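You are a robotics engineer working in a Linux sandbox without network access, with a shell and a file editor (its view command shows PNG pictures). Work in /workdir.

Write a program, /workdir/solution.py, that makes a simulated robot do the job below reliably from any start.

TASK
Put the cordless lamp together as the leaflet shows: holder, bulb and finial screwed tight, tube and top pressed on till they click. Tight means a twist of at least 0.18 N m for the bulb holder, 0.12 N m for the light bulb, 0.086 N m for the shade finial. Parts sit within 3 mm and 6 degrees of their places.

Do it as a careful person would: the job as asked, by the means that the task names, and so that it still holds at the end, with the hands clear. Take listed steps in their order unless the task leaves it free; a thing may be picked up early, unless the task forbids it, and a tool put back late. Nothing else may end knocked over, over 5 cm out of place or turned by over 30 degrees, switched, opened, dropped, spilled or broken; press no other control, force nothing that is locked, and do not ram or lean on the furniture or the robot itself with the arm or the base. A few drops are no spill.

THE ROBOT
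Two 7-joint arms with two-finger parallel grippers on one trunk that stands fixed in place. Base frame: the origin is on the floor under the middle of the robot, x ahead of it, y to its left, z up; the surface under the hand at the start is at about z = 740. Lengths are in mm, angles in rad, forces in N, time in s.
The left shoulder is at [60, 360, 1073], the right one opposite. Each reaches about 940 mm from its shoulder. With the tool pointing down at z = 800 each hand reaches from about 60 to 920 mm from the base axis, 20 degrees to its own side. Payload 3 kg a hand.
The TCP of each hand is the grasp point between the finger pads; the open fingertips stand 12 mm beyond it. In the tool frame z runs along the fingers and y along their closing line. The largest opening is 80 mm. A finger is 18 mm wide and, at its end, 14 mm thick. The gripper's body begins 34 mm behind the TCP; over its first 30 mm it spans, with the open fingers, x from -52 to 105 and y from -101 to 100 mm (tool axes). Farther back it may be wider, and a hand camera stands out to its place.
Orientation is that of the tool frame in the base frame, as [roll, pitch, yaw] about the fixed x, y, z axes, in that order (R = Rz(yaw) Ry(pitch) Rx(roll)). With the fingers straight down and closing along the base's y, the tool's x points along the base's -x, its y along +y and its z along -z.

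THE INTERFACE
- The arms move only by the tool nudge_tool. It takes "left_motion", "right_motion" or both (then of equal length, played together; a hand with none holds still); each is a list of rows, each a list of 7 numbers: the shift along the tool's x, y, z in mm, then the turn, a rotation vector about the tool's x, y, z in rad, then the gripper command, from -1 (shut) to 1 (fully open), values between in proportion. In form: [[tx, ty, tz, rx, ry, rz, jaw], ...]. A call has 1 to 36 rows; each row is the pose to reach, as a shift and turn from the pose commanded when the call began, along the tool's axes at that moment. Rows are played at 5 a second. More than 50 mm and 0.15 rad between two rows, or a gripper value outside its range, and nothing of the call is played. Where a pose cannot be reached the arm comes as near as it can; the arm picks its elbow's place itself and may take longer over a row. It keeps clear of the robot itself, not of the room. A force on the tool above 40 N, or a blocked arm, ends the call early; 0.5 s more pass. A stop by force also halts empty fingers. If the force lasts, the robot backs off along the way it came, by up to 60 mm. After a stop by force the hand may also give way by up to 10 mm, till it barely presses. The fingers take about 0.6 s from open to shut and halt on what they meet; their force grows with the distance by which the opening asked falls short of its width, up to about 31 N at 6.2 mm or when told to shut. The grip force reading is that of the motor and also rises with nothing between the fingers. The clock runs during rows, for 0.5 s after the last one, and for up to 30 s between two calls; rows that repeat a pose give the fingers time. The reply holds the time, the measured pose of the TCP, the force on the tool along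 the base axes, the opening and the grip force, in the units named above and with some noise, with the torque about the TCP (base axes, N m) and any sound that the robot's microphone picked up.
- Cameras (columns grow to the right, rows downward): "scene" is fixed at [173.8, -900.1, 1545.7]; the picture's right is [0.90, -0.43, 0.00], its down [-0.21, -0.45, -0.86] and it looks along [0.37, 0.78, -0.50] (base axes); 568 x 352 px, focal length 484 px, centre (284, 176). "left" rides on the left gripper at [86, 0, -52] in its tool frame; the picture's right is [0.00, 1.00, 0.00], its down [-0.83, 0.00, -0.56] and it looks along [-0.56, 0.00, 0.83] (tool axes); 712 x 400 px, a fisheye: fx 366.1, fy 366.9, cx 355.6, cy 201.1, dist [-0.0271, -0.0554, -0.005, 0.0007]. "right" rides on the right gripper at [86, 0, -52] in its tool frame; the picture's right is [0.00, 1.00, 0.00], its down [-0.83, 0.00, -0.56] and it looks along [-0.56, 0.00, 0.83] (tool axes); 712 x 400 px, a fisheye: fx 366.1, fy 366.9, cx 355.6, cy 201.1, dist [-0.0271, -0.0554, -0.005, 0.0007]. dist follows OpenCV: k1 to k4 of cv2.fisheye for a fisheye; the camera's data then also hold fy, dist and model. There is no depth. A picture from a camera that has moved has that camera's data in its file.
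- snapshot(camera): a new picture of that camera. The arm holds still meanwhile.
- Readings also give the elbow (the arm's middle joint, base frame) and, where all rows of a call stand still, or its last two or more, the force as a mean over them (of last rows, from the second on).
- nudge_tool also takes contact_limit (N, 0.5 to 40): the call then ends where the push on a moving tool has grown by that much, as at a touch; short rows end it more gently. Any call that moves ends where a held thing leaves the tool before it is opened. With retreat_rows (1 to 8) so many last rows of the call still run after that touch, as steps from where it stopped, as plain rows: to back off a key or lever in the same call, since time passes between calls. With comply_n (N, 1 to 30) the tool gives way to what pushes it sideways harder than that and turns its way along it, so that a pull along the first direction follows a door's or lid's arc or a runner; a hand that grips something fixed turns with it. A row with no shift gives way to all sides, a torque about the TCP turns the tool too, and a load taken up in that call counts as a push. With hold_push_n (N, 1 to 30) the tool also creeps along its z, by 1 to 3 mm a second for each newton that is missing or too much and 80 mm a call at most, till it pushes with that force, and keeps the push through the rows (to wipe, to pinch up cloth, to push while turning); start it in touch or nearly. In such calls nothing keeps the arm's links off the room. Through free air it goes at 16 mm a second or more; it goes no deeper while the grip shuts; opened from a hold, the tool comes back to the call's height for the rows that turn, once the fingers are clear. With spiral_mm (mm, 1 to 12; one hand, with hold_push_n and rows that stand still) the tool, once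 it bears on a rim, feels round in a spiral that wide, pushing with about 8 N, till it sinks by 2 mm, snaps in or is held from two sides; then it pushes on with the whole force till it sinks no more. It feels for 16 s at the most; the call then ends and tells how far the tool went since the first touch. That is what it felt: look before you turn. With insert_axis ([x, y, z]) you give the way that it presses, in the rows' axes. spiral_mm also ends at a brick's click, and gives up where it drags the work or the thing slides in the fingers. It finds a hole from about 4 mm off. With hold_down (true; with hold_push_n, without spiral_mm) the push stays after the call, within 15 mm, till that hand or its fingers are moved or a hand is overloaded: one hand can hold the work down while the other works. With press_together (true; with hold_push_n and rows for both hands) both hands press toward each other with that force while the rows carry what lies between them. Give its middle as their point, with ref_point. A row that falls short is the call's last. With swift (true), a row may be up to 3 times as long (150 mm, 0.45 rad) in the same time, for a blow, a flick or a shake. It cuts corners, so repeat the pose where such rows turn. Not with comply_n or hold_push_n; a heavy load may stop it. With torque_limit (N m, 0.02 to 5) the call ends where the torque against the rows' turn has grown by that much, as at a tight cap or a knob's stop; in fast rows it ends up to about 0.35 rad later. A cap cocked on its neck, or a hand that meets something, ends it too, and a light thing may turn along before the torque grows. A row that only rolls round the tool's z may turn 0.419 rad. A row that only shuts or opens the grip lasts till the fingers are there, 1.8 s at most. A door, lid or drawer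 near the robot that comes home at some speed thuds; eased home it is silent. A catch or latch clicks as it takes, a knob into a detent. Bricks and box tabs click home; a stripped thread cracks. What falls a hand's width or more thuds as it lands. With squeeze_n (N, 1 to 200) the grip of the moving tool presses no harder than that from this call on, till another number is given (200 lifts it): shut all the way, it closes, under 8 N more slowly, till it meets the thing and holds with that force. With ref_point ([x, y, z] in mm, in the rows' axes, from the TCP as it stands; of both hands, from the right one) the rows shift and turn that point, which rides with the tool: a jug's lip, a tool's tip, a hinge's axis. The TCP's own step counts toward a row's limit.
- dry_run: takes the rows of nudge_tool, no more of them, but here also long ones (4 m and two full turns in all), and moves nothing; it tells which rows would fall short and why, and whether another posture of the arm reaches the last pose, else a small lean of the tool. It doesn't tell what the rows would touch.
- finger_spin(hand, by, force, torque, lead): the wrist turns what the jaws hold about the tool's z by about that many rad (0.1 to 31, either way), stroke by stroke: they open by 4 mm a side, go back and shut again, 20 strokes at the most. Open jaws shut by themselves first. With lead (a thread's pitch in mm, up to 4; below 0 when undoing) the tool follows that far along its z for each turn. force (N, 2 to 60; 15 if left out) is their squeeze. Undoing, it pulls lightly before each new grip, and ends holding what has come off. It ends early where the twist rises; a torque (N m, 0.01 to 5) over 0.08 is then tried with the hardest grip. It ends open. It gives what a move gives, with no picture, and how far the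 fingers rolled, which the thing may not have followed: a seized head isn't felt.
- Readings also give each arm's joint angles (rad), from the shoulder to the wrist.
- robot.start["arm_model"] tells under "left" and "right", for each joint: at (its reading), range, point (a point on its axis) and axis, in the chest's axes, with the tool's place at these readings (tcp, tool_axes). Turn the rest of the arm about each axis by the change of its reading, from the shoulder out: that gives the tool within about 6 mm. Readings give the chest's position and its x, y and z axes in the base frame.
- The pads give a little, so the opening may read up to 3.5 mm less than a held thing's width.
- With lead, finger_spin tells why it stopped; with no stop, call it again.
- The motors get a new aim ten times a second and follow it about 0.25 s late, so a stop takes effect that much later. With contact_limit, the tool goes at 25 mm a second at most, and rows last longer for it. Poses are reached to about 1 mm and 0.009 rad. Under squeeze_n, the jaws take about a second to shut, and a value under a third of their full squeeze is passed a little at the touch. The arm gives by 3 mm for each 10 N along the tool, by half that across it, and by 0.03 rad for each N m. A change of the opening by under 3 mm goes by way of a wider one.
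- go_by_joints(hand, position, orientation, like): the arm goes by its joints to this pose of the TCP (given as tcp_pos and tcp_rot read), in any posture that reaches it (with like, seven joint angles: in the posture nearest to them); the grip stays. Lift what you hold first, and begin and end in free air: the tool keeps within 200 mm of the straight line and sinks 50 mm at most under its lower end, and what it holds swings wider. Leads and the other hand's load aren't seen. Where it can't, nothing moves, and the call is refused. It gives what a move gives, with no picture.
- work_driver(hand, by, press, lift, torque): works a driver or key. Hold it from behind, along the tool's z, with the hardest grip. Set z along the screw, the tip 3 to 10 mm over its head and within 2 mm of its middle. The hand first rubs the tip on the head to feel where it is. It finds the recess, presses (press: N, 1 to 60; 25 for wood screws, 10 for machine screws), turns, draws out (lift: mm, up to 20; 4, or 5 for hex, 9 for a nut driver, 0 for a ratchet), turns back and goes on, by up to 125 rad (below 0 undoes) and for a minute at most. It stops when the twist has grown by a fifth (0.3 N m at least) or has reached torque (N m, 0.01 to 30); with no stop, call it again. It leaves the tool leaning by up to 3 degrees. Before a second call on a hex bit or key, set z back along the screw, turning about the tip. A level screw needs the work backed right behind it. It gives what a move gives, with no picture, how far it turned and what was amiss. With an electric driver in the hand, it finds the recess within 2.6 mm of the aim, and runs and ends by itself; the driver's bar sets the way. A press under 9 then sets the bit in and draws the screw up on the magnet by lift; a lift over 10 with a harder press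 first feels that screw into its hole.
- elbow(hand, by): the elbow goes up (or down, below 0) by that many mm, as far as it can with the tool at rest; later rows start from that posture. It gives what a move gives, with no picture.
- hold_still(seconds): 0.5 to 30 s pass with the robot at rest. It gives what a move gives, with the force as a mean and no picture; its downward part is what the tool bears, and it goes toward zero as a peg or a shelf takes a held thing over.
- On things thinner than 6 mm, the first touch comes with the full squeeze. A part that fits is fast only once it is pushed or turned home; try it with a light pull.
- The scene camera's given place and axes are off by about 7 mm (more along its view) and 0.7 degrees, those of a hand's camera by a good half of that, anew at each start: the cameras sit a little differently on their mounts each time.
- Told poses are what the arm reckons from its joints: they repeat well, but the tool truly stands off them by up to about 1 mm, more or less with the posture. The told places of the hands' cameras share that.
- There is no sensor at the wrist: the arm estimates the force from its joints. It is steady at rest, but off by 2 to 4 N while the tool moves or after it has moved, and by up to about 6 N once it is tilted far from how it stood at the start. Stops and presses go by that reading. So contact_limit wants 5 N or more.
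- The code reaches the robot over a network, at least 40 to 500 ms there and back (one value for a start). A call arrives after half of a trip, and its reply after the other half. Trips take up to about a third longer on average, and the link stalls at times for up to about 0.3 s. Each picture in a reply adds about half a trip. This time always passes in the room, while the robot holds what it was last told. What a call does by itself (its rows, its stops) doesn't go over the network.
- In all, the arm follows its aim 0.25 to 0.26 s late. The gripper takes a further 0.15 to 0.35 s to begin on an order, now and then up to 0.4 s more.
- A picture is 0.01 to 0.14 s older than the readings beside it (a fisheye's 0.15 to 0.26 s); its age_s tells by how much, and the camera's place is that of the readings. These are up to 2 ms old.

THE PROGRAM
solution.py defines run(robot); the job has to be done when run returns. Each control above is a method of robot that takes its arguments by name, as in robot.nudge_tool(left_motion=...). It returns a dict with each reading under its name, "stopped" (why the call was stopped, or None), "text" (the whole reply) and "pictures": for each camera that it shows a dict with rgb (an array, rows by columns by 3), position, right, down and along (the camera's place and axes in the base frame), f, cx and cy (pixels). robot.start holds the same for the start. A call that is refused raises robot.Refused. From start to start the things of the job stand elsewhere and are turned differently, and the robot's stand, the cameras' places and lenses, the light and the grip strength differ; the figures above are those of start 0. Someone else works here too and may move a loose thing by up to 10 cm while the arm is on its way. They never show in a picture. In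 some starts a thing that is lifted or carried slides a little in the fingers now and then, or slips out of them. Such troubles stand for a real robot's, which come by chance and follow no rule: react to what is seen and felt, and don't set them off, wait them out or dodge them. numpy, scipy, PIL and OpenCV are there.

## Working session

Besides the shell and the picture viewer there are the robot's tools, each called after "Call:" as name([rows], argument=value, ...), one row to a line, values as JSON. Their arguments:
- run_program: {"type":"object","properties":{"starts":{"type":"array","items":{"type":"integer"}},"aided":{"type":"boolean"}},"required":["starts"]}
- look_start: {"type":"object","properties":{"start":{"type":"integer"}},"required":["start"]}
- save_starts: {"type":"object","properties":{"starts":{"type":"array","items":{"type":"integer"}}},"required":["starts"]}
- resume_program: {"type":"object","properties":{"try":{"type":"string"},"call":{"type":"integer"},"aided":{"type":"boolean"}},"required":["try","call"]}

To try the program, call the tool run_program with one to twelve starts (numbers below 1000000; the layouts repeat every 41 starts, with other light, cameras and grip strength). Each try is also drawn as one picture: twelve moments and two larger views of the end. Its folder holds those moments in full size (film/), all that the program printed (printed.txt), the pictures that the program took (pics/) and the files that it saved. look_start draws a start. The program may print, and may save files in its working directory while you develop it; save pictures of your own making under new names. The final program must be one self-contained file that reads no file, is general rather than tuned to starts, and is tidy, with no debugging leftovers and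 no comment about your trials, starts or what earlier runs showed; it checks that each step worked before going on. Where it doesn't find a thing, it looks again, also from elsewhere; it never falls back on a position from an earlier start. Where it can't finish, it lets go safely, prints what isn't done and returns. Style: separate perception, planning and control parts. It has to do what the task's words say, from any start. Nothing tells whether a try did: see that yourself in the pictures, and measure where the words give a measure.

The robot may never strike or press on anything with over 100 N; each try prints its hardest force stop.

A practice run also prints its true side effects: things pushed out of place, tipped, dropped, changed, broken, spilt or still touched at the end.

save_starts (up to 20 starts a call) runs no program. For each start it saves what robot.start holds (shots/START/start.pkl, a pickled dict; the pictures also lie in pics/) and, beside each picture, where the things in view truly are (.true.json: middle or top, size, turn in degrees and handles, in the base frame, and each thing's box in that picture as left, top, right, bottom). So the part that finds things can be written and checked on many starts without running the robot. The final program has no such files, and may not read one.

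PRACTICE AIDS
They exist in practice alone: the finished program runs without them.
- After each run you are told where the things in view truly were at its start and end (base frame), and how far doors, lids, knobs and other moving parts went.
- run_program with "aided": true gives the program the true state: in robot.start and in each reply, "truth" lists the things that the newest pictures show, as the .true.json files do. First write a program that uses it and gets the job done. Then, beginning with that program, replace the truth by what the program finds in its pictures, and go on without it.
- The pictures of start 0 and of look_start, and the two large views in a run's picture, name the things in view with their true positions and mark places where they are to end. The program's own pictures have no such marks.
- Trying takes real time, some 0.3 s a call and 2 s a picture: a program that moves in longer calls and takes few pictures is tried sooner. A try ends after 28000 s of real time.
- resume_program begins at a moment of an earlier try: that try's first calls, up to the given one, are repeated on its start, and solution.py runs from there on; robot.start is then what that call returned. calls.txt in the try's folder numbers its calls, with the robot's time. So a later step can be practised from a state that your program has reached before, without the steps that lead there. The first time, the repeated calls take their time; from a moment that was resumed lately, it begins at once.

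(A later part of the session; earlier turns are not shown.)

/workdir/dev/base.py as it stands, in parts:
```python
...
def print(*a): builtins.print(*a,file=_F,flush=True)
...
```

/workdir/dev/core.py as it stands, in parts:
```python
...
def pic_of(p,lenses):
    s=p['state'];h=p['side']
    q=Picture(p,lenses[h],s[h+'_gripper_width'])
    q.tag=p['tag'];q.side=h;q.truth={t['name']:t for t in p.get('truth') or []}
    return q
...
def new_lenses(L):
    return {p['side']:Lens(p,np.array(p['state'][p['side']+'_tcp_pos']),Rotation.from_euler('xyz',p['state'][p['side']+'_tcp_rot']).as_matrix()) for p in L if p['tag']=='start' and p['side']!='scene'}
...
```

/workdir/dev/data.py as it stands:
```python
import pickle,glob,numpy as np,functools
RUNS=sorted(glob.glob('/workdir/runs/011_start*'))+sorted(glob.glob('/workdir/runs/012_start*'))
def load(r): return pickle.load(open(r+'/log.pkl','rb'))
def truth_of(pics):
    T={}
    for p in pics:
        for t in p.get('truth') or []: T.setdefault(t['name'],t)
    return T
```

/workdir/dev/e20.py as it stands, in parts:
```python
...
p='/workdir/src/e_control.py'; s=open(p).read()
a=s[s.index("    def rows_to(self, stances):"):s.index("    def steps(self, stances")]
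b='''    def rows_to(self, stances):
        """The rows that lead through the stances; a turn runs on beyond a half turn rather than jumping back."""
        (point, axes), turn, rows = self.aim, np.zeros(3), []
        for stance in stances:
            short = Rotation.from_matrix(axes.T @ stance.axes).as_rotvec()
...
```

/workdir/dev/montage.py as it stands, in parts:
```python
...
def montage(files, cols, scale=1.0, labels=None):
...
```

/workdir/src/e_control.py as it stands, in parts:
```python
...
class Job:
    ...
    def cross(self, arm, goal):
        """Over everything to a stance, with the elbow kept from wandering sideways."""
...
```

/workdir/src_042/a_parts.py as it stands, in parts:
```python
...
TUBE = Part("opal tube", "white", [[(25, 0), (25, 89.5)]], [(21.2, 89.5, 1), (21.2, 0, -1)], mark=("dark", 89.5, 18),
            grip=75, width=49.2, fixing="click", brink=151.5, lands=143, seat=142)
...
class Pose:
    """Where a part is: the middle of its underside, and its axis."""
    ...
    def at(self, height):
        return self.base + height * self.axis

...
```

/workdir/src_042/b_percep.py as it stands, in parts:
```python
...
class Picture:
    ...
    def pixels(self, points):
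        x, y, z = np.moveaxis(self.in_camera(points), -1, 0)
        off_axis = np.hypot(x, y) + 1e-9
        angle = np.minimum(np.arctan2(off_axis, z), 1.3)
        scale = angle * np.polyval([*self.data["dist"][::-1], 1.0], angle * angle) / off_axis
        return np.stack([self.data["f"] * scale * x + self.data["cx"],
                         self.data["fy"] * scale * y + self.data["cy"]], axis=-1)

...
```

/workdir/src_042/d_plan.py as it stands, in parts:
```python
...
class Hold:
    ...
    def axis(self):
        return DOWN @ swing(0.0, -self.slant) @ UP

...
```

```bash
cd /workdir; cat src/d_plan.py
```

```text
# ======================================================================================
# Planning
# ======================================================================================

DOWN = np.diag([-1.0, 1.0, -1.0])
FINGERTIP = 12.0                    # how far the fingers stand beyond the TCP
PALM = 34.0                         # how far the gripper's body begins behind it
LONGEST_STRETCH = 714.0             # from shoulder to wrist
UPPER_ARM, LOWER_ARM = 326.6, 392.8
LAST_JOINT = (-3.65, 2.08)
FOREARM = np.array([(length, share * aside) for length, aside in ((0, 72), (45, 68), (90, 56), (135, 36))
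                    for share in (-1, -0.5, 0, 0.5, 1)] + [(length, 0) for length in (180, 225, 270, 320)])
HOMES = {"left": np.array([400.0, 330.0, TABLE + 320]), "right": np.array([360.0, -480.0, TABLE + 320])}


def swing(yaw, tilt):
    """A tilt about the fingers' closing line, then a yaw about the vertical."""
    (cy, ct), (sy, st) = np.cos([yaw, tilt]), np.sin([yaw, tilt])
    return np.array([[cy * ct, -sy, cy * st], [sy * ct, cy, sy * st], [-st, 0.0, ct]])


@dataclass
class Stance:
    """A pose of a hand whose closing line is level. The yaw is not wrapped: it tells how the wrist is wound."""
    point: np.ndarray
    yaw: float = 0.0
    tilt: float = 0.0

    @property
    def axes(self):
        return swing(self.yaw, self.tilt) @ DOWN

    def raised(self, by):
        return Stance(self.point + by * UP, self.yaw, self.tilt)

    def at_height(self, z):
        return self.raised(z - self.point[2])

    def likeness(self, other):
        """1 for much the same stance, and somewhat less for one that only has its fingertips in the same places."""
        if np.linalg.norm(self.point - other.point) > 25 or abs(np.sin(self.yaw - other.yaw)) > 0.4:
            return 0.0
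        return 1.0 if abs(self.yaw - other.yaw) < 0.5 and abs(self.tilt - other.tilt) < 0.2 else 0.75

    def toward(self, other, share):
        return Stance(*(a + share * (b - a) for a, b in zip(vars(self).values(), vars(other).values())))


def divided(stances, stride, turn):
    """The way on from the first stance through the others, in steps that shift and turn no farther than this."""
    steps = []
    for start, end in itertools.pairwise(stances):
        count = max(np.linalg.norm(end.point - start.point) / stride,
                    np.hypot(end.yaw - start.yaw, end.tilt - start.tilt) / turn)
        steps += [start.toward(end, share) for share in np.linspace(0, 1, int(count) + 2)[1:]]
    return steps


@functools.cache
def hand_balls(opening):
    """Balls (x, y, z, radius) in the tool's axes that fill the left hand, the two fingertips first."""
    finger = (7, 3, 9), (9, -12, 11), (17, -26, 12)
    balls = [(0, side * (opening / 2 + y), z, r) for y, z, r in finger for side in (-1, 1)]
    balls += [(x, y, -PALM - 5, 5) for x in (-47, -20, 7, 32) for y in np.linspace(-96, 96, 9)]
    balls += [(x, y, -PALM - 5, 5) for x in (55, 78, 100) for y in (-25, 0, 25)]
    balls += [(-5, y, -75, 38) for y in (-63, -21, 21, 63)] + [(80, 0, -68, 30), (58, 0, -120, 34)]
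    balls += [(0, 0, z, 54) for z in range(-115, -240, -30)] + [(0, 65, z, 32) for z in (-120, -145)]
    return np.array(balls, float)


class Limb:
    """The geometry of one arm."""

    def __init__(self, side, shoulder):
        self.side, self.shoulder = side, shoulder
        self.winding = 1.0 if side == "left" else -1.0
        self.home = Stance(HOMES[side])
        x, y, _ = HOMES["right" if side == "left" else "left"]
        self.other_hand = np.array([x - 40, y, 150.0, np.inf])      # a post round it where it is parked

    def bearing(self, point):
        return float(np.arctan2(point[1] - self.shoulder[1], point[0] - self.shoulder[0]))

    def wrist(self, stance):
        along = stance.axes[:, 2]
        flange = stance.point - 207 * along
        back = self.shoulder - flange
        return flange + 88 * unit(back - (back @ along) * along)

    def reaches(self, xy):
        """Whether the hand can get to a place on the table in some stance."""
        return xy[0] > 260 and np.linalg.norm(xy - self.shoulder[:2]) < 900

    def stretch(self, stance):
        return float(np.linalg.norm(self.wrist(stance) - self.shoulder))

    def forearm(self, stance):
        """The way from the wrist to the raised elbow, and the way at right angles to it under the arm."""
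        back = self.shoulder - self.wrist(stance)
        span = np.linalg.norm(back)
        rise = np.arccos(min(1.0, (span ** 2 + LOWER_ARM ** 2 - UPPER_ARM ** 2) / (2 * span * LOWER_ARM)))
        back, over = back / span, unit(UP - back[2] * back / span ** 2)
        return np.cos(rise) * back + np.sin(rise) * over, np.sin(rise) * back - np.cos(rise) * over

    def bend(self, stance):
        """How far the wrist is bent down; it cannot be bent far the other way."""
        to_elbow, under = self.forearm(stance)
        return float(np.arctan2(stance.axes[:, 2] @ under, -stance.axes[:, 2] @ to_elbow)) - 0.21

    def folded(self, stance):
        """Whether the upper arm leans back; on a straight way to such a stance the elbow swings out sideways."""
        return np.linalg.norm((stance.point - self.shoulder)[:2]) < 520

    def posture(self, stance):
        """Roughly the joint angles for a stance with the elbow on top."""
        bearing = self.bearing(stance.point)
        return [-self.winding * bearing, 0.0, 0.0, 2.1, 0.0, 1.0, self.winding * float(stance.yaw - bearing)]

    def drawn_in(self, stance):
        """The stance, brought nearer to the shoulder as far as it is out of reach."""
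        inward = unit((self.shoulder - stance.point) * [1, 1, 0])
        while self.stretch(stance) > LONGEST_STRETCH:
            stance = Stance(stance.point + 2 * inward, stance.yaw, stance.tilt)
        return stance

    def yaws(self, point, first=None, step=np.pi / 12):
        """The yaws that the wrist allows at a point, in steps from the first."""
        bearing = self.bearing(point)
        yaws = (bearing if first is None else first) + step * np.arange(-48, 49)
        wound = self.winding * (yaws - bearing)
        return yaws[(wound > LAST_JOINT[0] + 0.4) & (wound < LAST_JOINT[1] - 0.4)]

    def balls(self, stance, opening):
        """Balls in the base frame that fill the hand, the wrist and the forearm."""
        hand = hand_balls(opening) * [1, self.winding, 1, 1]
        wrist, forearm = self.wrist(stance), self.forearm(stance)[0]
        across = unit(np.cross(forearm, stance.axes[:, 2]))
        centres = np.vstack([stance.point + hand[:, :3] @ stance.axes.T, wrist + FOREARM @ [forearm, across]])
        return np.column_stack([centres, np.r_[hand[:, 3], np.full(len(FOREARM), 56.0)]])

    def cost(self, stance, opening, posts):
        """How awkward a stance is and how near it comes to things; infinite where it cannot be taken."""
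        stretch = self.stretch(stance)
        if stretch > LONGEST_STRETCH:
            return np.inf
        bend, balls, posts = self.bend(stance), self.balls(stance, opening), np.vstack([posts, self.other_hand])
        if bend < -0.35 or np.min(balls[2:, 2] - balls[2:, 3]) < TABLE + 2:
            return np.inf
        aside = np.hypot(balls[:, :1] - posts[:, 0], balls[:, 1:2] - posts[:, 1]) - posts[:, 2]
        above = balls[:, 2:3] - posts[:, 3]
        gaps = np.hypot(np.maximum(aside, 0), np.maximum(above, 0)) + np.minimum(np.maximum(aside, above), 0)
        gaps = gaps.min(axis=1, initial=np.inf) - balls[:, 3]
        if gaps.min() < 0:
            return np.inf
        crowding = np.sum((np.maximum(14 - gaps, 0) / 7) ** 2) + np.interp(gaps.min(), [0, 5, 10, 35], [8, 1, 0.5, 0])
        posture = 0.2 * (stance.yaw - self.bearing(stance.point)) ** 2 + 4 * stance.tilt ** 2 + 1.5 * abs(stance.tilt)
        return crowding + posture + 1.5 * ramp(stretch, 670, LONGEST_STRETCH) ** 2 + 4 * ramp(bend, 0.35, -0.35) ** 2


@dataclass
class Hold:
    """A part in a hand: its underside in the tool's axes, and the hand's tilt at which it is upright."""
    part: Part
    base: np.ndarray
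    slant: float
    opening: float              # of the fingers before and after
    kept_tilt: float = None     # a lying part that is gripped askew can only be carried as it lay
    short: float = 0.0          # how far the fingers stop short of a full grip, in a very tight place

    @property
    def axis(self):
        return DOWN @ swing(0.0, -self.slant) @ UP

    def stance(self, xy, height, yaw, tilt=None):
        """The hand's stance with the part's middle over xy and its lowest point at a height over the table."""
        stance = Stance(np.zeros(3), yaw, self.slant if tilt is None else tilt)
        middle = [*xy, TABLE + height + self.part.rest_height(stance.tilt - self.slant)]
        stance.point = middle - stance.axes @ (self.base + self.part.middle * self.axis)
        return stance

    def shortfall(self, tilt):
        """How far over the table the part still is when the hand is as low as it can go."""
        balls, stance = hand_balls(self.opening)[2:], self.stance((0, 0), 0.0, 0.0, tilt)
        depth = max(np.max(balls[:, 3] - balls[:, :3] @ stance.axes[2]) + 2.1, fingertip_depth(tilt))
        return max(0.0, TABLE + depth - stance.point[2])

    def on_table(self, xy, yaw, tilt):
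        return self.stance(xy, self.shortfall(tilt), yaw, tilt)

    def releases(self):
        """The tilts at which the part can be let go on the table, the most upright first.

        A disc can only be turned over if it is let go a little above the table.
        """
        tilts = np.linspace(self.slant, 0.0, int(abs(self.slant) / 0.06) + 1)
        tilts = tilts[abs(tilts) < 1.55] if self.kept_tilt is None else [self.kept_tilt]
        leeway = 30.0 if self.part.flat and abs(self.slant) > 2 else 0.0
        return [float(tilt) for tilt in tilts if self.shortfall(tilt) <= leeway]

    def toppling(self, tilt):
        """The cost of letting go at a tilt at which the part is not upright; if it cannot stand, it had best lie."""
        part, lean = self.part, abs(tilt - self.slant)
        topples = np.arctan2(part.profile[0, 0], part.middle)
        lying = [45 + 15 * abs(lean - rest) for rest in np.radians(part.leans) if rest < 3 and not part.flat]
        return min([60 * ramp(lean, 0.7 * topples - 0.07, topples) ** 2 + 20 * lean, *lying])


def fingertip_depth(tilt):
    return FINGERTIP * np.cos(tilt) + 9 * abs(np.sin(tilt))


def grasp_of(part, pose, yaw, tilt, short=0.0):
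    """The stance in which a hand takes a part, with palm and fingertips clear, and the hold that comes of it."""
    grip, width, kept_tilt = part.grip, part.width, None
    turn = wrapped(2 * (yaw - pose.heading)) / 2
    if pose.lies and abs(turn) > 0.2:
        grip, kept_tilt = part.middle, tilt
        closing = np.array([-np.sin(yaw), np.cos(yaw), 0.0])
        ahead, behind = (part.extent(grip, np.arccos(way * closing @ pose.axis)) for way in (1, -1))
        width, between_pads = ahead + behind, width / np.cos(turn) + 18 * abs(np.tan(turn))
        centre = pose.at(grip) + (width < between_pads) * (ahead - behind) / 2 * closing
        width, pose = min(width, between_pads), resting(part, centre[:2], pose.heading + turn, pose.lean)
    slant = tilt if pose.lean == 0 else wrapped(tilt - np.copysign(pose.lean, np.cos(yaw - pose.heading)))
    stance = Stance(pose.at(grip), yaw, tilt)
    stance.point -= max(part.extent(grip, slant) - PALM + 2.5, 4.0 * pose.lies) * stance.axes[:, 2]
    lowest = TABLE + (grip - FINGERTIP if pose.lean == 0 else 2.0)
    stance.point[2] = max(stance.point[2], lowest + fingertip_depth(tilt))
    stance.point -= short * stance.axes[:, 2]
    opening = min(80.0, round(width) + 24.0) if width < 74 else 0.0
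    return stance, Hold(part, stance.axes.T @ (pose.base - stance.point), slant, opening, kept_tilt, short)


def upright_hold(part):
    return grasp_of(part, standing((0, 0)), 0.0, 0.0)[1]


def posts_of(part, pose):
    if pose.lean == 0:
        return [(*pose.base[:2], radius, pose.base[2] + top) for radius, top in part.terraces]
    middle = pose.at(part.middle)
    return [(*middle[:2], max(part.radius, 0.6 * part.height), middle[2] + part.extent(part.middle, pose.lean))]


@dataclass
class Scene:
    """What is believed to be on the table."""
    lamp: np.ndarray = None
    count: int = 0                                  # of the parts that are on the lamp
    loose: dict = field(default_factory=dict)       # the poses of the others
    clutter: np.ndarray = field(default_factory=lambda: np.zeros((0, 4)))
    unseen: set = field(default_factory=set)        # the parts that were not known when the clutter was mapped
    misses: list = field(default_factory=list)      # the stances in which a grasp has failed

    def things(self, without=()):
        """The known things with their poses; FOOT stands for the lamp."""
        lamp = [] if FOOT in without else [(lamp_with(self.count), standing(self.lamp))]
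        return lamp + [(part, pose) for part, pose in self.loose.items() if part not in without]

    def posts(self, near, without=(), within=300.0):
        posts = np.vstack([self.clutter, *(posts_of(*thing) for thing in self.things(without))])
        return posts[np.linalg.norm(posts[:, :2] - near[:2], axis=1) - posts[:, 2] < within]

    def chance(self, part, xy):
        """How likely it is that a part is there: not in another or in something tall, and hardly on clutter."""
        under = self.clutter[np.linalg.norm(self.clutter[:, :2] - xy, axis=1) < 12]
        others = [(other, pose.at(other.middle)[:2]) for other, pose in self.things(without=(part,))]
        if (np.any(under[:, 3] > TABLE + max(part.height, 2 * part.radius) + 30)
                or any(overlap(Find(part, standing(xy)), *other) for other in others)):
            return 0.0
        return 0.25 if len(under) and part not in self.unseen else 1.0

    def place(self, part, pose):
        """Notes where a part is; what was taken for clutter there is that part."""
        self.loose[part] = pose
        if part in self.unseen:
            apart = np.linalg.norm(self.clutter[:, :2] - pose.at(part.middle)[:2], axis=1)
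            self.clutter = self.clutter[apart > max(part.radius, 0.6 * part.height) + 20]
            self.unseen.remove(part)

    def note_which_end(self, part, axis):
        """On its side the holder looks much the same either way round: its top is where it was when let go."""
        pose = self.loose.get(part)
        if part is HOLDER and pose and pose.lies and pose.axis @ axis < 0:
            self.loose[part] = Pose(pose.at(part.height), -pose.axis)

    def skyline(self):
        if self.lamp is None:
            return TABLE + FOOT.height
        return max(post[3] for thing in self.things() for post in posts_of(*thing))

    def later(self, count):
        """The scene as it will be when so many parts are on the lamp."""
        loose = {part: self.loose[part] for part in ORDER[count:] if part in self.loose}
        return replace(self, count=count, loose=loose)

    def without(self, part):
        return replace(self, loose={other: pose for other, pose in self.loose.items() if other is not part})

    def pose_of(self, part):
        return standing(self.lamp) if part is FOOT else self.loose[part]


@dataclass
class Plan:
    """Take a part, and bring it over the lamp or to a free spot on the table."""
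    cost: float
    limb: Limb
    grasp: Stance
    hold: Hold
    spot: np.ndarray        # None for the lamp
    yaw: float
    tilt: float


class Planner:
    SPOTS = np.array(list(itertools.product(np.arange(420.0, 761, 20), np.arange(-360.0, 361, 20))))
    DETOUR = 3.0        # the cost of setting a part down on the way

    def __init__(self, limbs):
        self.limbs = limbs

    def grasps(self, scene, part):
        """The ways to take a part, the best first: (cost, limb, stance, hold). In a tight place more are tried."""
        found = self.best_grasps(scene, part, 1)
        if all(cost > 2 * self.DETOUR for cost, *_ in found):
            found = self.best_grasps(scene, part, 2)
        fallen = scene.pose_of(part).lean > 0
        if all(cost > 6 * self.DETOUR for cost, *_ in found) and not (fallen or part.flat):
            found += self.best_grasps(scene, part, 2, short=6.0)
        return sorted(found, key=lambda grasp: grasp[0] + (self.righting(grasp[3]) if fallen else 0.0))

    def best_grasps(self, scene, part, fineness, short=0.0):
        """For each arm, tilt and way round, the best grasp on a grid of yaws and tilts."""
        pose = scene.pose_of(part)
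        posts = scene.posts(pose.base, without=(part,))
        tilts = np.arange(-44, 61, 4) if pose.lean else np.linspace(-45, 45, 12 * fineness + 1)
        found = {}
        for limb in self.limbs:
            yaws = limb.yaws(pose.base, pose.heading if pose.lies else None, np.pi / 12 / fineness)
            for yaw, tilt in itertools.product(yaws, np.radians(tilts)):
                stance, hold = grasp_of(part, pose, yaw, tilt, short)
                cost = limb.cost(stance, hold.opening, posts) + 2 * short if hold.opening else np.inf
                cost += self.DETOUR * (sum(map(stance.likeness, scene.misses)) ** 2 + 2 * (hold.kept_tilt is not None))
                key = limb, tilt, round(hold.slant, 2), hold.kept_tilt
                if cost < found.get(key, [np.inf])[0]:
                    found[key] = cost, limb, stance, hold
        return list(found.values())

    @staticmethod
    def righting(hold):
        """The least that it will cost to set a fallen part down from this hold."""
        return min((hold.toppling(tilt) + 3 * tilt ** 2 for tilt in hold.releases()), default=np.inf)

    def mounting(self, scene, limb, hold):
        """The best yaw in which an arm puts a held part on the lamp: (cost, yaw)."""
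        part, options = hold.part, [(np.inf, 0.0)]
        if abs(hold.slant) <= (0.01 if part.fixing != "loose" else 0.45) and not hold.short:
            posts = scene.posts(scene.lamp, without=(part, FOOT))
            for yaw in limb.yaws(scene.lamp):
                above = hold.stance(scene.lamp, lamp_with(scene.count).height + 5, yaw)
                if limb.stretch(above) < LONGEST_STRETCH:
                    options.append((limb.cost(hold.stance(scene.lamp, part.lands, yaw), hold.opening, posts), yaw))
        return min(options)

    def mounting_plans(self, scene, part):
        if scene.pose_of(part).lean > 0:
            return []
        plans = []
        for cost, limb, stance, hold in self.grasps(scene, part):
            more, yaw = self.mounting(scene, limb, hold)
            plans.append(Plan(cost + more, limb, stance, hold, None, yaw, hold.slant))
        return sorted((plan for plan in plans if plan.cost < np.inf), key=lambda plan: plan.cost)

    def free_spot(self, scene, part, limb, failed=()):
        """A new and roomy place in easy reach of this arm, and of one that reaches the lamp well."""
        lamp_limb = min(self.limbs, key=lambda other: np.linalg.norm(scene.lamp - other.shoulder[:2]))
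        if np.linalg.norm(scene.lamp - limb.shoulder[:2]) < 745:
            lamp_limb = limb
        pose = scene.pose_of(part)
        posts = scene.posts(scene.lamp, without=(part,), within=np.inf)
        posts = np.vstack([posts, limb.other_hand, lamp_limb.other_hand])
        room = (np.linalg.norm(self.SPOTS[:, None] - posts[:, :2], axis=2) - posts[:, 2]).min(axis=1)
        far = np.max([np.linalg.norm(self.SPOTS - arm.shoulder[:2], axis=1) for arm in (limb, lamp_limb)], axis=0)
        from_lamp, from_part = (np.linalg.norm(self.SPOTS - xy, axis=1) for xy in (scene.lamp, pose.base[:2]))
        cost = (8 * ramp(room - part.radius, 110, 0) ** 2 + 10 * ramp(far, 680, 800) ** 2
                + 10 * ramp(from_lamp, 260, 100) ** 2 + ramp(self.SPOTS[:, 0], 500, 400) ** 2 + from_part / 600)
        cost[room < part.radius + 15] = np.inf
        for spot in failed:
            cost[np.linalg.norm(self.SPOTS - spot, axis=1) < 80] = np.inf
        best = np.inf, self.SPOTS[np.argmin(cost)]
        for index in np.argsort(cost)[:40]:
            if cost[index] < best[0]:
                spot = self.SPOTS[index]
                near, hold = scene.posts(spot, without=(part,)), upright_hold(part)
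                retaking = min(lamp_limb.cost(hold.stance(spot, 0.0, yaw), hold.opening, near)
                               for yaw in lamp_limb.yaws(spot, step=np.pi / 6))
                best = min(best, (cost[index] + retaking, spot), key=lambda option: option[0])
        return best[1]

    def setting_down(self, scene, limb, hold, spot):
        """The ways to set a held part down, as nearly upright as can be: (cost, yaw, tilt), the best first."""
        posts, options = scene.posts(spot, without=(hold.part,)), []
        for tilt in hold.releases():
            if hold.toppling(tilt) < min(options, default=[np.inf])[0]:
                for yaw in limb.yaws(spot, step=np.pi / 6):
                    cost = limb.cost(hold.on_table(spot, yaw, tilt), hold.opening, posts)
                    options.append((cost + hold.toppling(tilt), yaw, tilt))
        return sorted(option for option in options if option[0] < np.inf)

    def shifting_plans(self, scene, part, spot=None):
        """Plans that set a part down upright on a free spot."""
        spots = {limb: self.free_spot(scene, part, limb) if spot is None else spot for limb in self.limbs}
        plans = [Plan(cost + more + self.DETOUR, limb, stance, hold, spots[limb], yaw, tilt)
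                 for cost, limb, stance, hold in self.grasps(scene, part)[:10]
                 for more, yaw, tilt in self.setting_down(scene, limb, hold, spots[limb])[:4]]
        return sorted(plans, key=lambda plan: plan.cost)

    def crowding(self, scene, part):
        """The cost of the best grasp of a part."""
        return min((grasp[0] for grasp in self.grasps(scene, part)), default=np.inf)

    def effort(self, scene, part):
        """The cost of getting hold of a part, and the neighbour that is best shifted for that, if any."""
        best = self.crowding(scene, part), None
        if best[0] > 2 * self.DETOUR:
            for other, pose in scene.loose.items():
                if other is not part and np.linalg.norm(pose.base - scene.loose[part].base) < 260 + other.radius:
                    cost = self.crowding(scene.without(other), part) + self.DETOUR
                    if cost < best[0]:
                        best = min(best, (cost + self.crowding(scene, other), other), key=lambda option: option[0])
        return best

    def in_the_way(self, scene, part):
        """A part that is better shifted first: it crowds this one, or the growing lamp would crowd it."""
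        for other, pose in scene.loose.items():
            if other is not part and np.linalg.norm(pose.base[:2] - scene.lamp) < 300:
                in_its_turn = self.effort(scene.later(ORDER.index(other)), other)[0]
                if in_its_turn > 2 * self.DETOUR:
                    now, neighbour = self.effort(scene, other)
                    if (now + self.DETOUR < in_its_turn
                            and now + 0.5 < self.effort(scene.later(scene.count + 1), other)[0]):
                        return neighbour or other
        return self.effort(scene, part)[1]

    def plans(self, scene, part):
        """The ways to bring a part onto the lamp or a step nearer to it, the best first."""
        later = min(self.DETOUR, *(self.mounting(scene, limb, upright_hold(part))[0] for limb in self.limbs))
        shifts = [replace(plan, cost=plan.cost + later) for plan in self.shifting_plans(scene, part)]
        return sorted(self.mounting_plans(scene, part) + shifts, key=lambda plan: plan.cost)

    def foot_place(self, scene):
        """Where the foot must go for an arm to reach the lamp's top and the parts beside it; None if it may stay."""
        def stretch(xy):
            highest = Stance(np.array([*xy, TABLE + FINIAL.brink + FINIAL.grip + 5]))
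            return min(limb.stretch(highest) for limb in self.limbs)

        def hemming(xy, part):
            return self.crowding(replace(scene, lamp=xy, loose={part: scene.loose[part]}), part)

        hemmed = [part for part, pose in scene.loose.items() if np.linalg.norm(pose.base[:2] - scene.lamp) < 200
                  and hemming(scene.lamp, part) > 4 * self.DETOUR]
        if stretch(scene.lamp) < LONGEST_STRETCH - 12 and not hemmed:
            return None
        posts = scene.posts(scene.lamp, without=(FOOT,))

        def cost(xy):
            room = np.min(np.linalg.norm(posts[:, :2] - xy, axis=1) - posts[:, 2], initial=200.0) - FOOT.radius
            return (ramp(stretch(xy), LONGEST_STRETCH - 30, LONGEST_STRETCH) ** 2 + 0.7 * ramp(room, 40, 0) ** 2
                    + 0.9 * max((ramp(hemming(xy, part), 0, 7 * self.DETOUR) for part in hemmed), default=0.0))

        return min((scene.lamp + step * way[:2] for way in CIRCLE[::4] for step in (25, 40)), key=cost)

    def views_round(self, scene, limb, xy, count):
        """Stances from which an arm's camera sees a place closely, from sides as far apart as is safe."""
        posts, bearing = scene.posts(xy, within=500.0), limb.bearing(xy)

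        def view(turn, back):
            yaw = bearing + turn
            x, y = xy - 64 * np.array([np.cos(yaw), np.sin(yaw)]) + back * unit(limb.home.point[:2] - xy)
            return limb.drawn_in(Stance(np.array([max(x, 350.0), y, scene.skyline() + 45]), yaw))

        def nearest_to(wish):
            def cost(option):
                return limb.cost(view(*option), 80.0, posts) + 3 * abs(option[0] - wish) + option[1] / 10

            return view(*min(itertools.product((wish, wish / 2, 0.0), (200, 100, 50, 0)), key=cost))

        return [nearest_to(wish) for wish in np.linspace(-0.9, 0.9, count)]

    def way(self, scene, limb, start, goal, hold=None):
        """Stances that lead from start to goal: straight up, across over everything, and straight down."""
        def hangs(stance):
            balls = limb.balls(stance, 80.0)
            lowest = np.min(balls[:, 2] - balls[:, 3])
            if hold:
                middle = stance.point + stance.axes @ (hold.base + hold.part.middle * hold.axis)
                lowest = min(lowest, middle[2] - hold.part.rest_height(stance.tilt - hold.slant))
            return stance.point[2] - lowest

        height = scene.skyline() + 25 + max(hangs(start.toward(goal, share)) for share in (0.0, 0.5, 1.0))
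        return [limb.drawn_in(end.at_height(max(height, end.point[2]))) for end in (start, goal)] + [goal]
```

```bash
cd /workdir/dev; cat montage.py; cat > t57.py <<'E'
from core import *
for r in sorted(glob.glob('/workdir/runs/045_start*')):
    L=load(r)
    print(r[-8:],[(i,p.get('phase'),p['tag'][:12]) for i,p in enumerate(L) if p.get('phase')])
    break
E
python3 t57.py; grep -h "LAID\|STOOD" ../runs/045_start*/out.txt | cut -c1-200
```

```text
import sys, cv2, numpy as np
def montage(files, cols, scale=1.0, labels=None):
    ims=[cv2.imread(f) if isinstance(f,str) else f for f in files]
    ims=[cv2.resize(i,None,fx=scale,fy=scale,interpolation=cv2.INTER_CUBIC if scale>1 else cv2.INTER_AREA) for i in ims]
    h=max(i.shape[0] for i in ims); w=max(i.shape[1] for i in ims)
    rows=(len(ims)+cols-1)//cols
    out=np.zeros((rows*h,cols*w,3),np.uint8)
    for k,i in enumerate(ims):
        r,c=divmod(k,cols)
        out[r*h:r*h+i.shape[0],c*w:c*w+i.shape[1]]=i
        l=labels[k] if labels else (files[k] if isinstance(files[k],str) else str(k))
        cv2.putText(out,str(l)[-40:],(c*w+3,r*h+12),cv2.FONT_HERSHEY_SIMPLEX,0.4,(0,255,255),1)
    return out
if __name__=='__main__':
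    cv2.imwrite(sys.argv[1],montage(sys.argv[4:],int(sys.argv[2]),float(sys.argv[3])))
5_start0 [(13, 'lay', 'take sighted'), (14, 'lay', 'take sighted'), (15, 'lay', 'take'), (16, 'lay', 'search'), (17, 'lay', 'search'), (18, 'lay', 'search'), (19, 'side', ''), (20, 'side', ''), (21, 'side', ''), (22, 'right', 'take sighted'), (23, 'right', 'take sighted'), (24, 'right', 'take'), (25, 'right', 'search'), (26, 'right', 'search'), (27, 'right', 'search'), (28, 'down', 'take sighted'), (29, 'down', 'take sighted'), (30, 'down', 'take'), (31, 'down', 'take sighted'), (32, 'down', 'take sighted'), (33, 'down', 'take')]
  97.9 #61  LAID [ 0.1 -1.   0. ] <[481.  114.8 765.1] lean 90 head 94> TRUTH [477.0, 159.0] z[736.0, 794.0] tilt90
 151.3 #96  STOOD <[475.4 121.8 740. ] lean 0 head 0> TRUTH [478.0, 121.0] z[740.0, 832.0] tilt177
  99.6 #62  LAID [ 0.4 -0.9  0. ] <[440.8 121.3 765. ] lean 89 head -65> TRUTH [460.0, 81.0] z[730.0, 799.0] tilt90
 148.5 #94  STOOD <[459.6  81.9 740. ] lean 0 head 0> TRUTH [460.0, 81.0] z[740.0, 831.0] tilt179
 111.3 #67  LAID [-0.3 -0.9  0. ] <[445.3 264.7 765.1] lean 90 head -110> TRUTH [430.0, 223.0] z[734.0, 796.0] tilt90
 174.0 #108  STOOD <[439.9 219.3 740. ] lean 0 head 0> TRUTH [440.0, 220.0] z[740.0, 830.0] tilt180
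  91.7 #56  LAID [1. 0. 0.] <[ 437.1 -350.3  765.6] lean 90 head 0> TRUTH [481.0, -350.0] z[733.0, 797.0] tilt90
 156.4 #99  STOOD <[ 480.1 -359.4  740. ] lean 0 head 0> TRUTH [480.0, -360.0] z[740.0, 830.0] tilt180
  89.5 #58  LAID [1.  0.2 0. ] <[ 456.3 -282.9  765.1] lean 90 head 10> TRUTH [500.0, -276.0] z[731.0, 799.0] tilt90
 138.2 #91  STOOD <[ 500.7 -279.3  740. ] lean 0 head 0> TRUTH [500.0, -280.0] z[740.0, 830.0] tilt180
  92.7 #58  LAID [-0.  1.  0.] <[ 484.8 -141.5  765.8] lean 91 head 92> TRUTH [484.0, -99.0] z[730.0, 800.0] tilt90
 156.9 #100  STOOD <[479.3 -77.9 740. ] lean 0 head 0> TRUTH [480.0, -80.0] z[740.0, 830.0] tilt180
  98.9 #63  LAID [ 0.5 -0.9  0. ] <[481.5  80.3 765.1] lean 90 head 119> TRUTH [460.0, 119.0] z[730.0, 799.0] tilt90
 150.7 #97  STOOD <[459.8 119.6 740. ] lean 0 head 0> TRUTH [460.0, 119.0] z[740.0, 830.0] tilt180
 102.1 #60  LAID [ 0.7 -0.7  0. ] <[400.2  22.8 765.9] lean 91 head -44> TRUTH [432.0, -8.0] z[730.0, 799.0] tilt90
 172.2 #106  STOOD <[ 478.9 -300.6  740. ] lean 0 head 0> TRUTH [479.0, -301.0] z[740.0, 830.0] tilt179
 112.0 #63  LAID [0.9 0.5 0. ] <[405.4  88.9 765.1] lean 90 head 28> TRUTH [445.0, 109.0] z[735.0, 794.0] tilt90
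 174.5 #100  STOOD <[439.4 140.1 740. ] lean 0 head 0> TRUTH [439.0, 140.0] z[740.0, 830.0] tilt180
 104.4 #65  LAID [ 0.8 -0.5  0. ] <[424.1 366.3 765.5] lean 90 head -33> TRUTH [462.0, 342.0] z[735.0, 795.0] tilt90
 157.3 #101  STOOD <[458.8 340.2 740. ] lean 0 head 0> TRUTH [460.0, 340.0] z[740.0, 830.0] tilt180
```

```bash
cd /workdir/dev; cat > t58.py <<'E'
from core import *
ims=[];lab=[]
for r in sorted(glob.glob('/workdir/runs/045_start*')):
    L=load(r)
    for i,p in enumerate(L):
        if p['tag']=='take' and p.get('phase') in('lay','down'):
            ims.append(np.ascontiguousarray(p['rgb'][150:400,216:496,::-1])); lab.append('%s %d %s'%(r.split('start')[1],i,p['phase']))
cv2.imwrite('/workdir/view/a.png',montage(ims[:24],6,1.0,lab[:24]))
E
python3 t58.py
```

```text
(no output)
```

View /workdir/view/a.png

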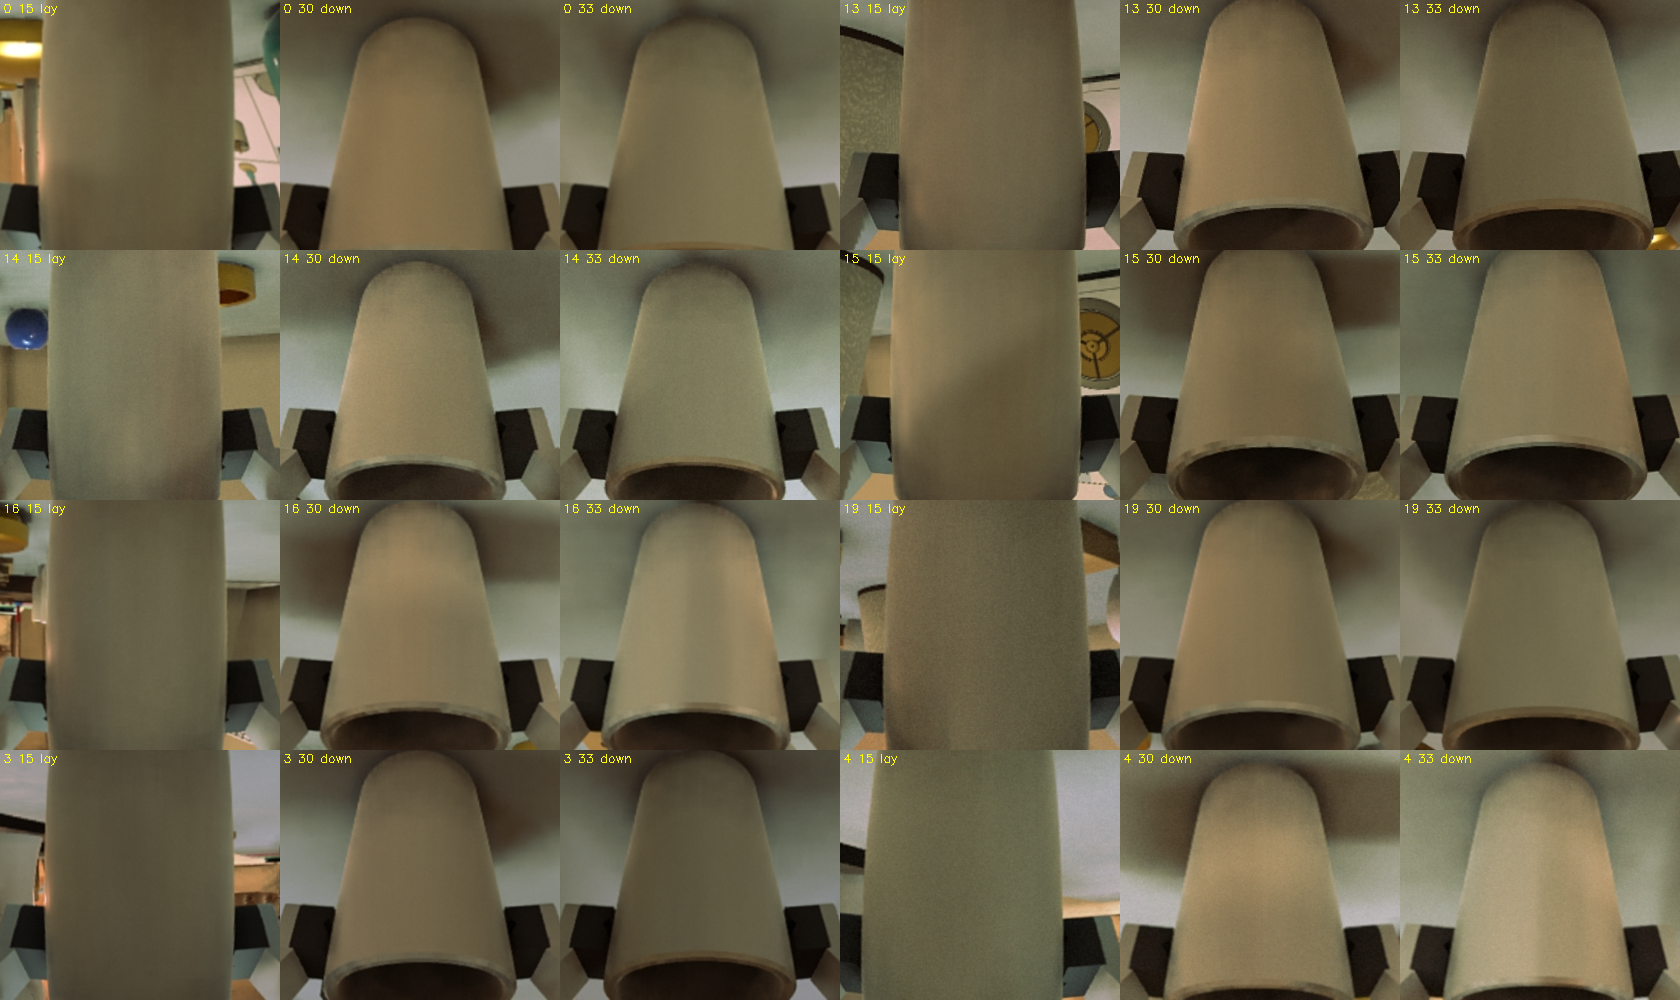

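```bash
cd /workdir/dev; cat > t58.py <<'E'
from core import *
ims=[];lab=[]
for r in sorted(glob.glob('/workdir/runs/045_start*'))[:4]:
    L=load(r)
    for i,p in enumerate(L):
        if p.get('phase')=='side':
            ims.append(np.ascontiguousarray(p['rgb'][:,80:632,::-1])); lab.append('%s %d %s %s'%(r.split('start')[1],i,p['phase'],'ok' if p['pose'][1]@p['axis']>0 else 'flipped'))
cv2.imwrite('/workdir/view/a.png',montage(ims[:24],3,1.0,lab[:24]))
E
python3 t58.py
```

```text
(no output)
```

View /workdir/view/a.png

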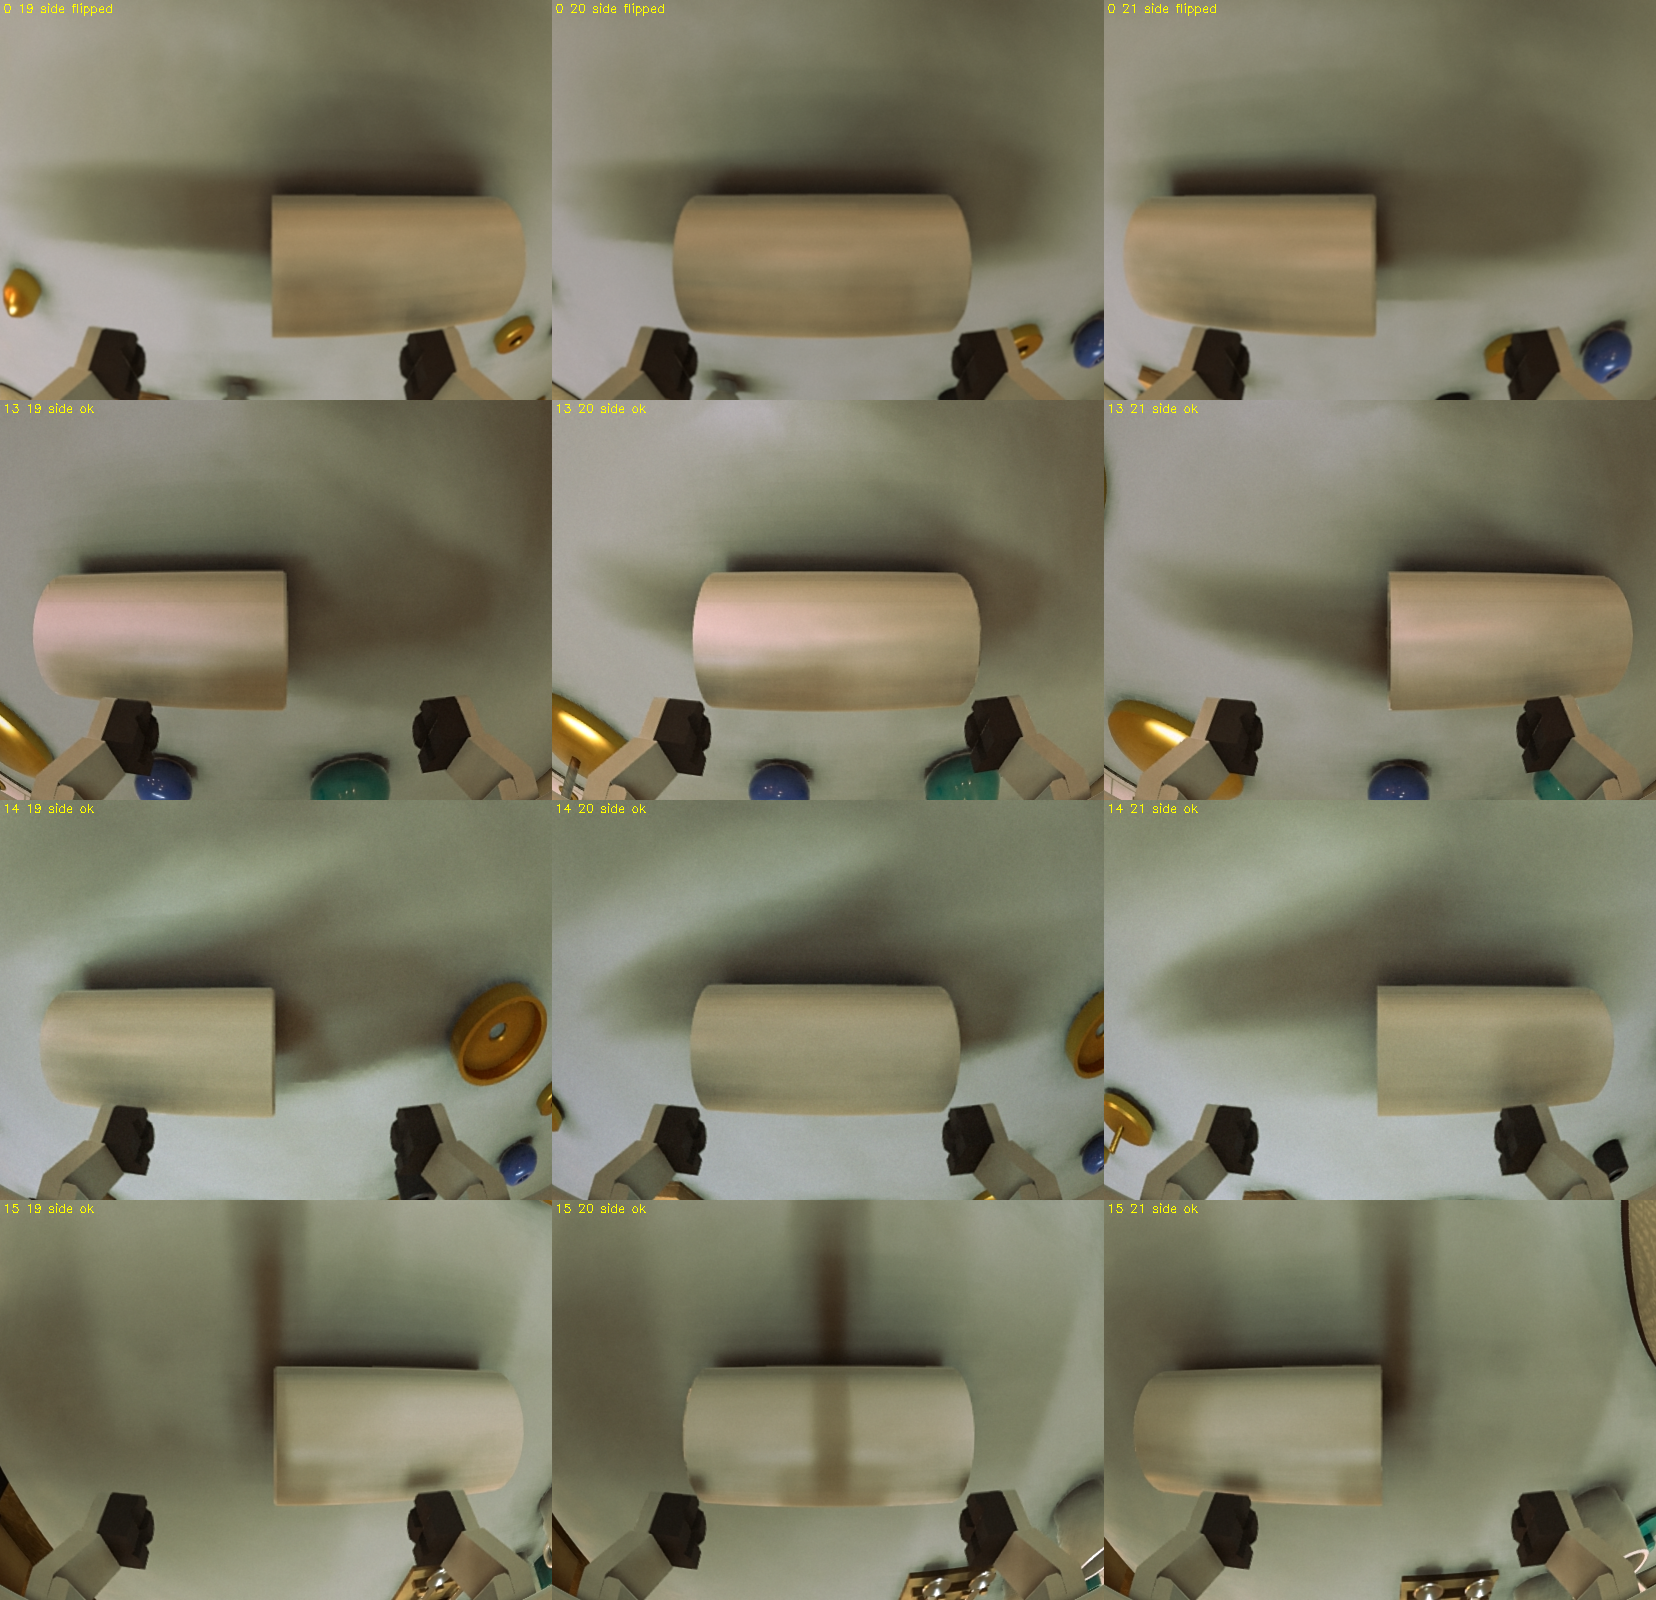

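```bash
cd /workdir/dev; cat > t59.py <<'E'
from core import *
def side_data():
    out=[]
    for r in sorted(glob.glob('/workdir/runs/045_start*')):
        L=load(r); lenses=new_lenses(L); pics=[]
        for i,p in enumerate(L):
            if p.get('phase')=='side':
                lenses[p['side']].mount=p['mount']; lenses[p['side']].tint=p['tint']
                pics.append(pic_of(p,lenses)); pose=Pose(*p['pose']); ax=p['axis']
        if not pics: continue
        if pose.axis@ax<0: pose=Pose(pose.at(TUBE.height),-pose.axis); pics=pics[::-1]
        out.append((r.split('start')[1],pose,pics))
    return out
if __name__=='__main__':
    ims=[];lab=[]
    for name,pose,pics in side_data():
        for pic,h in ((pics[0],0),(pics[2],TUBE.height)):
            c=pose.at(h); to=pic.eye-c; to-= (to@pose.axis)*pose.axis; d=np.linalg.norm(to); u=to/d; v=np.cross(pose.axis,u); a=np.arccos(25/d)
            for s in (-1,1):
                px=pic.pixels(c+25*(np.cos(a)*u+s*np.sin(a)*v)); k=5; M=np.array([[k,0,100-k*px[0]],[0,k,100-k*px[1]]])
                ims.append(cv2.warpAffine(np.ascontiguousarray(pic.data['rgb'][...,::-1]),M,(200,200),flags=cv2.INTER_CUBIC)); lab.append('%s %s %.1f'%(name,'bottom' if h==0 else 'top',(pic.eye-c)@pose.axis))
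    cv2.imwrite('/workdir/view/a.png',montage(ims,8,1.0,lab))
E
python3 t59.py
```

```text
(no output)
```

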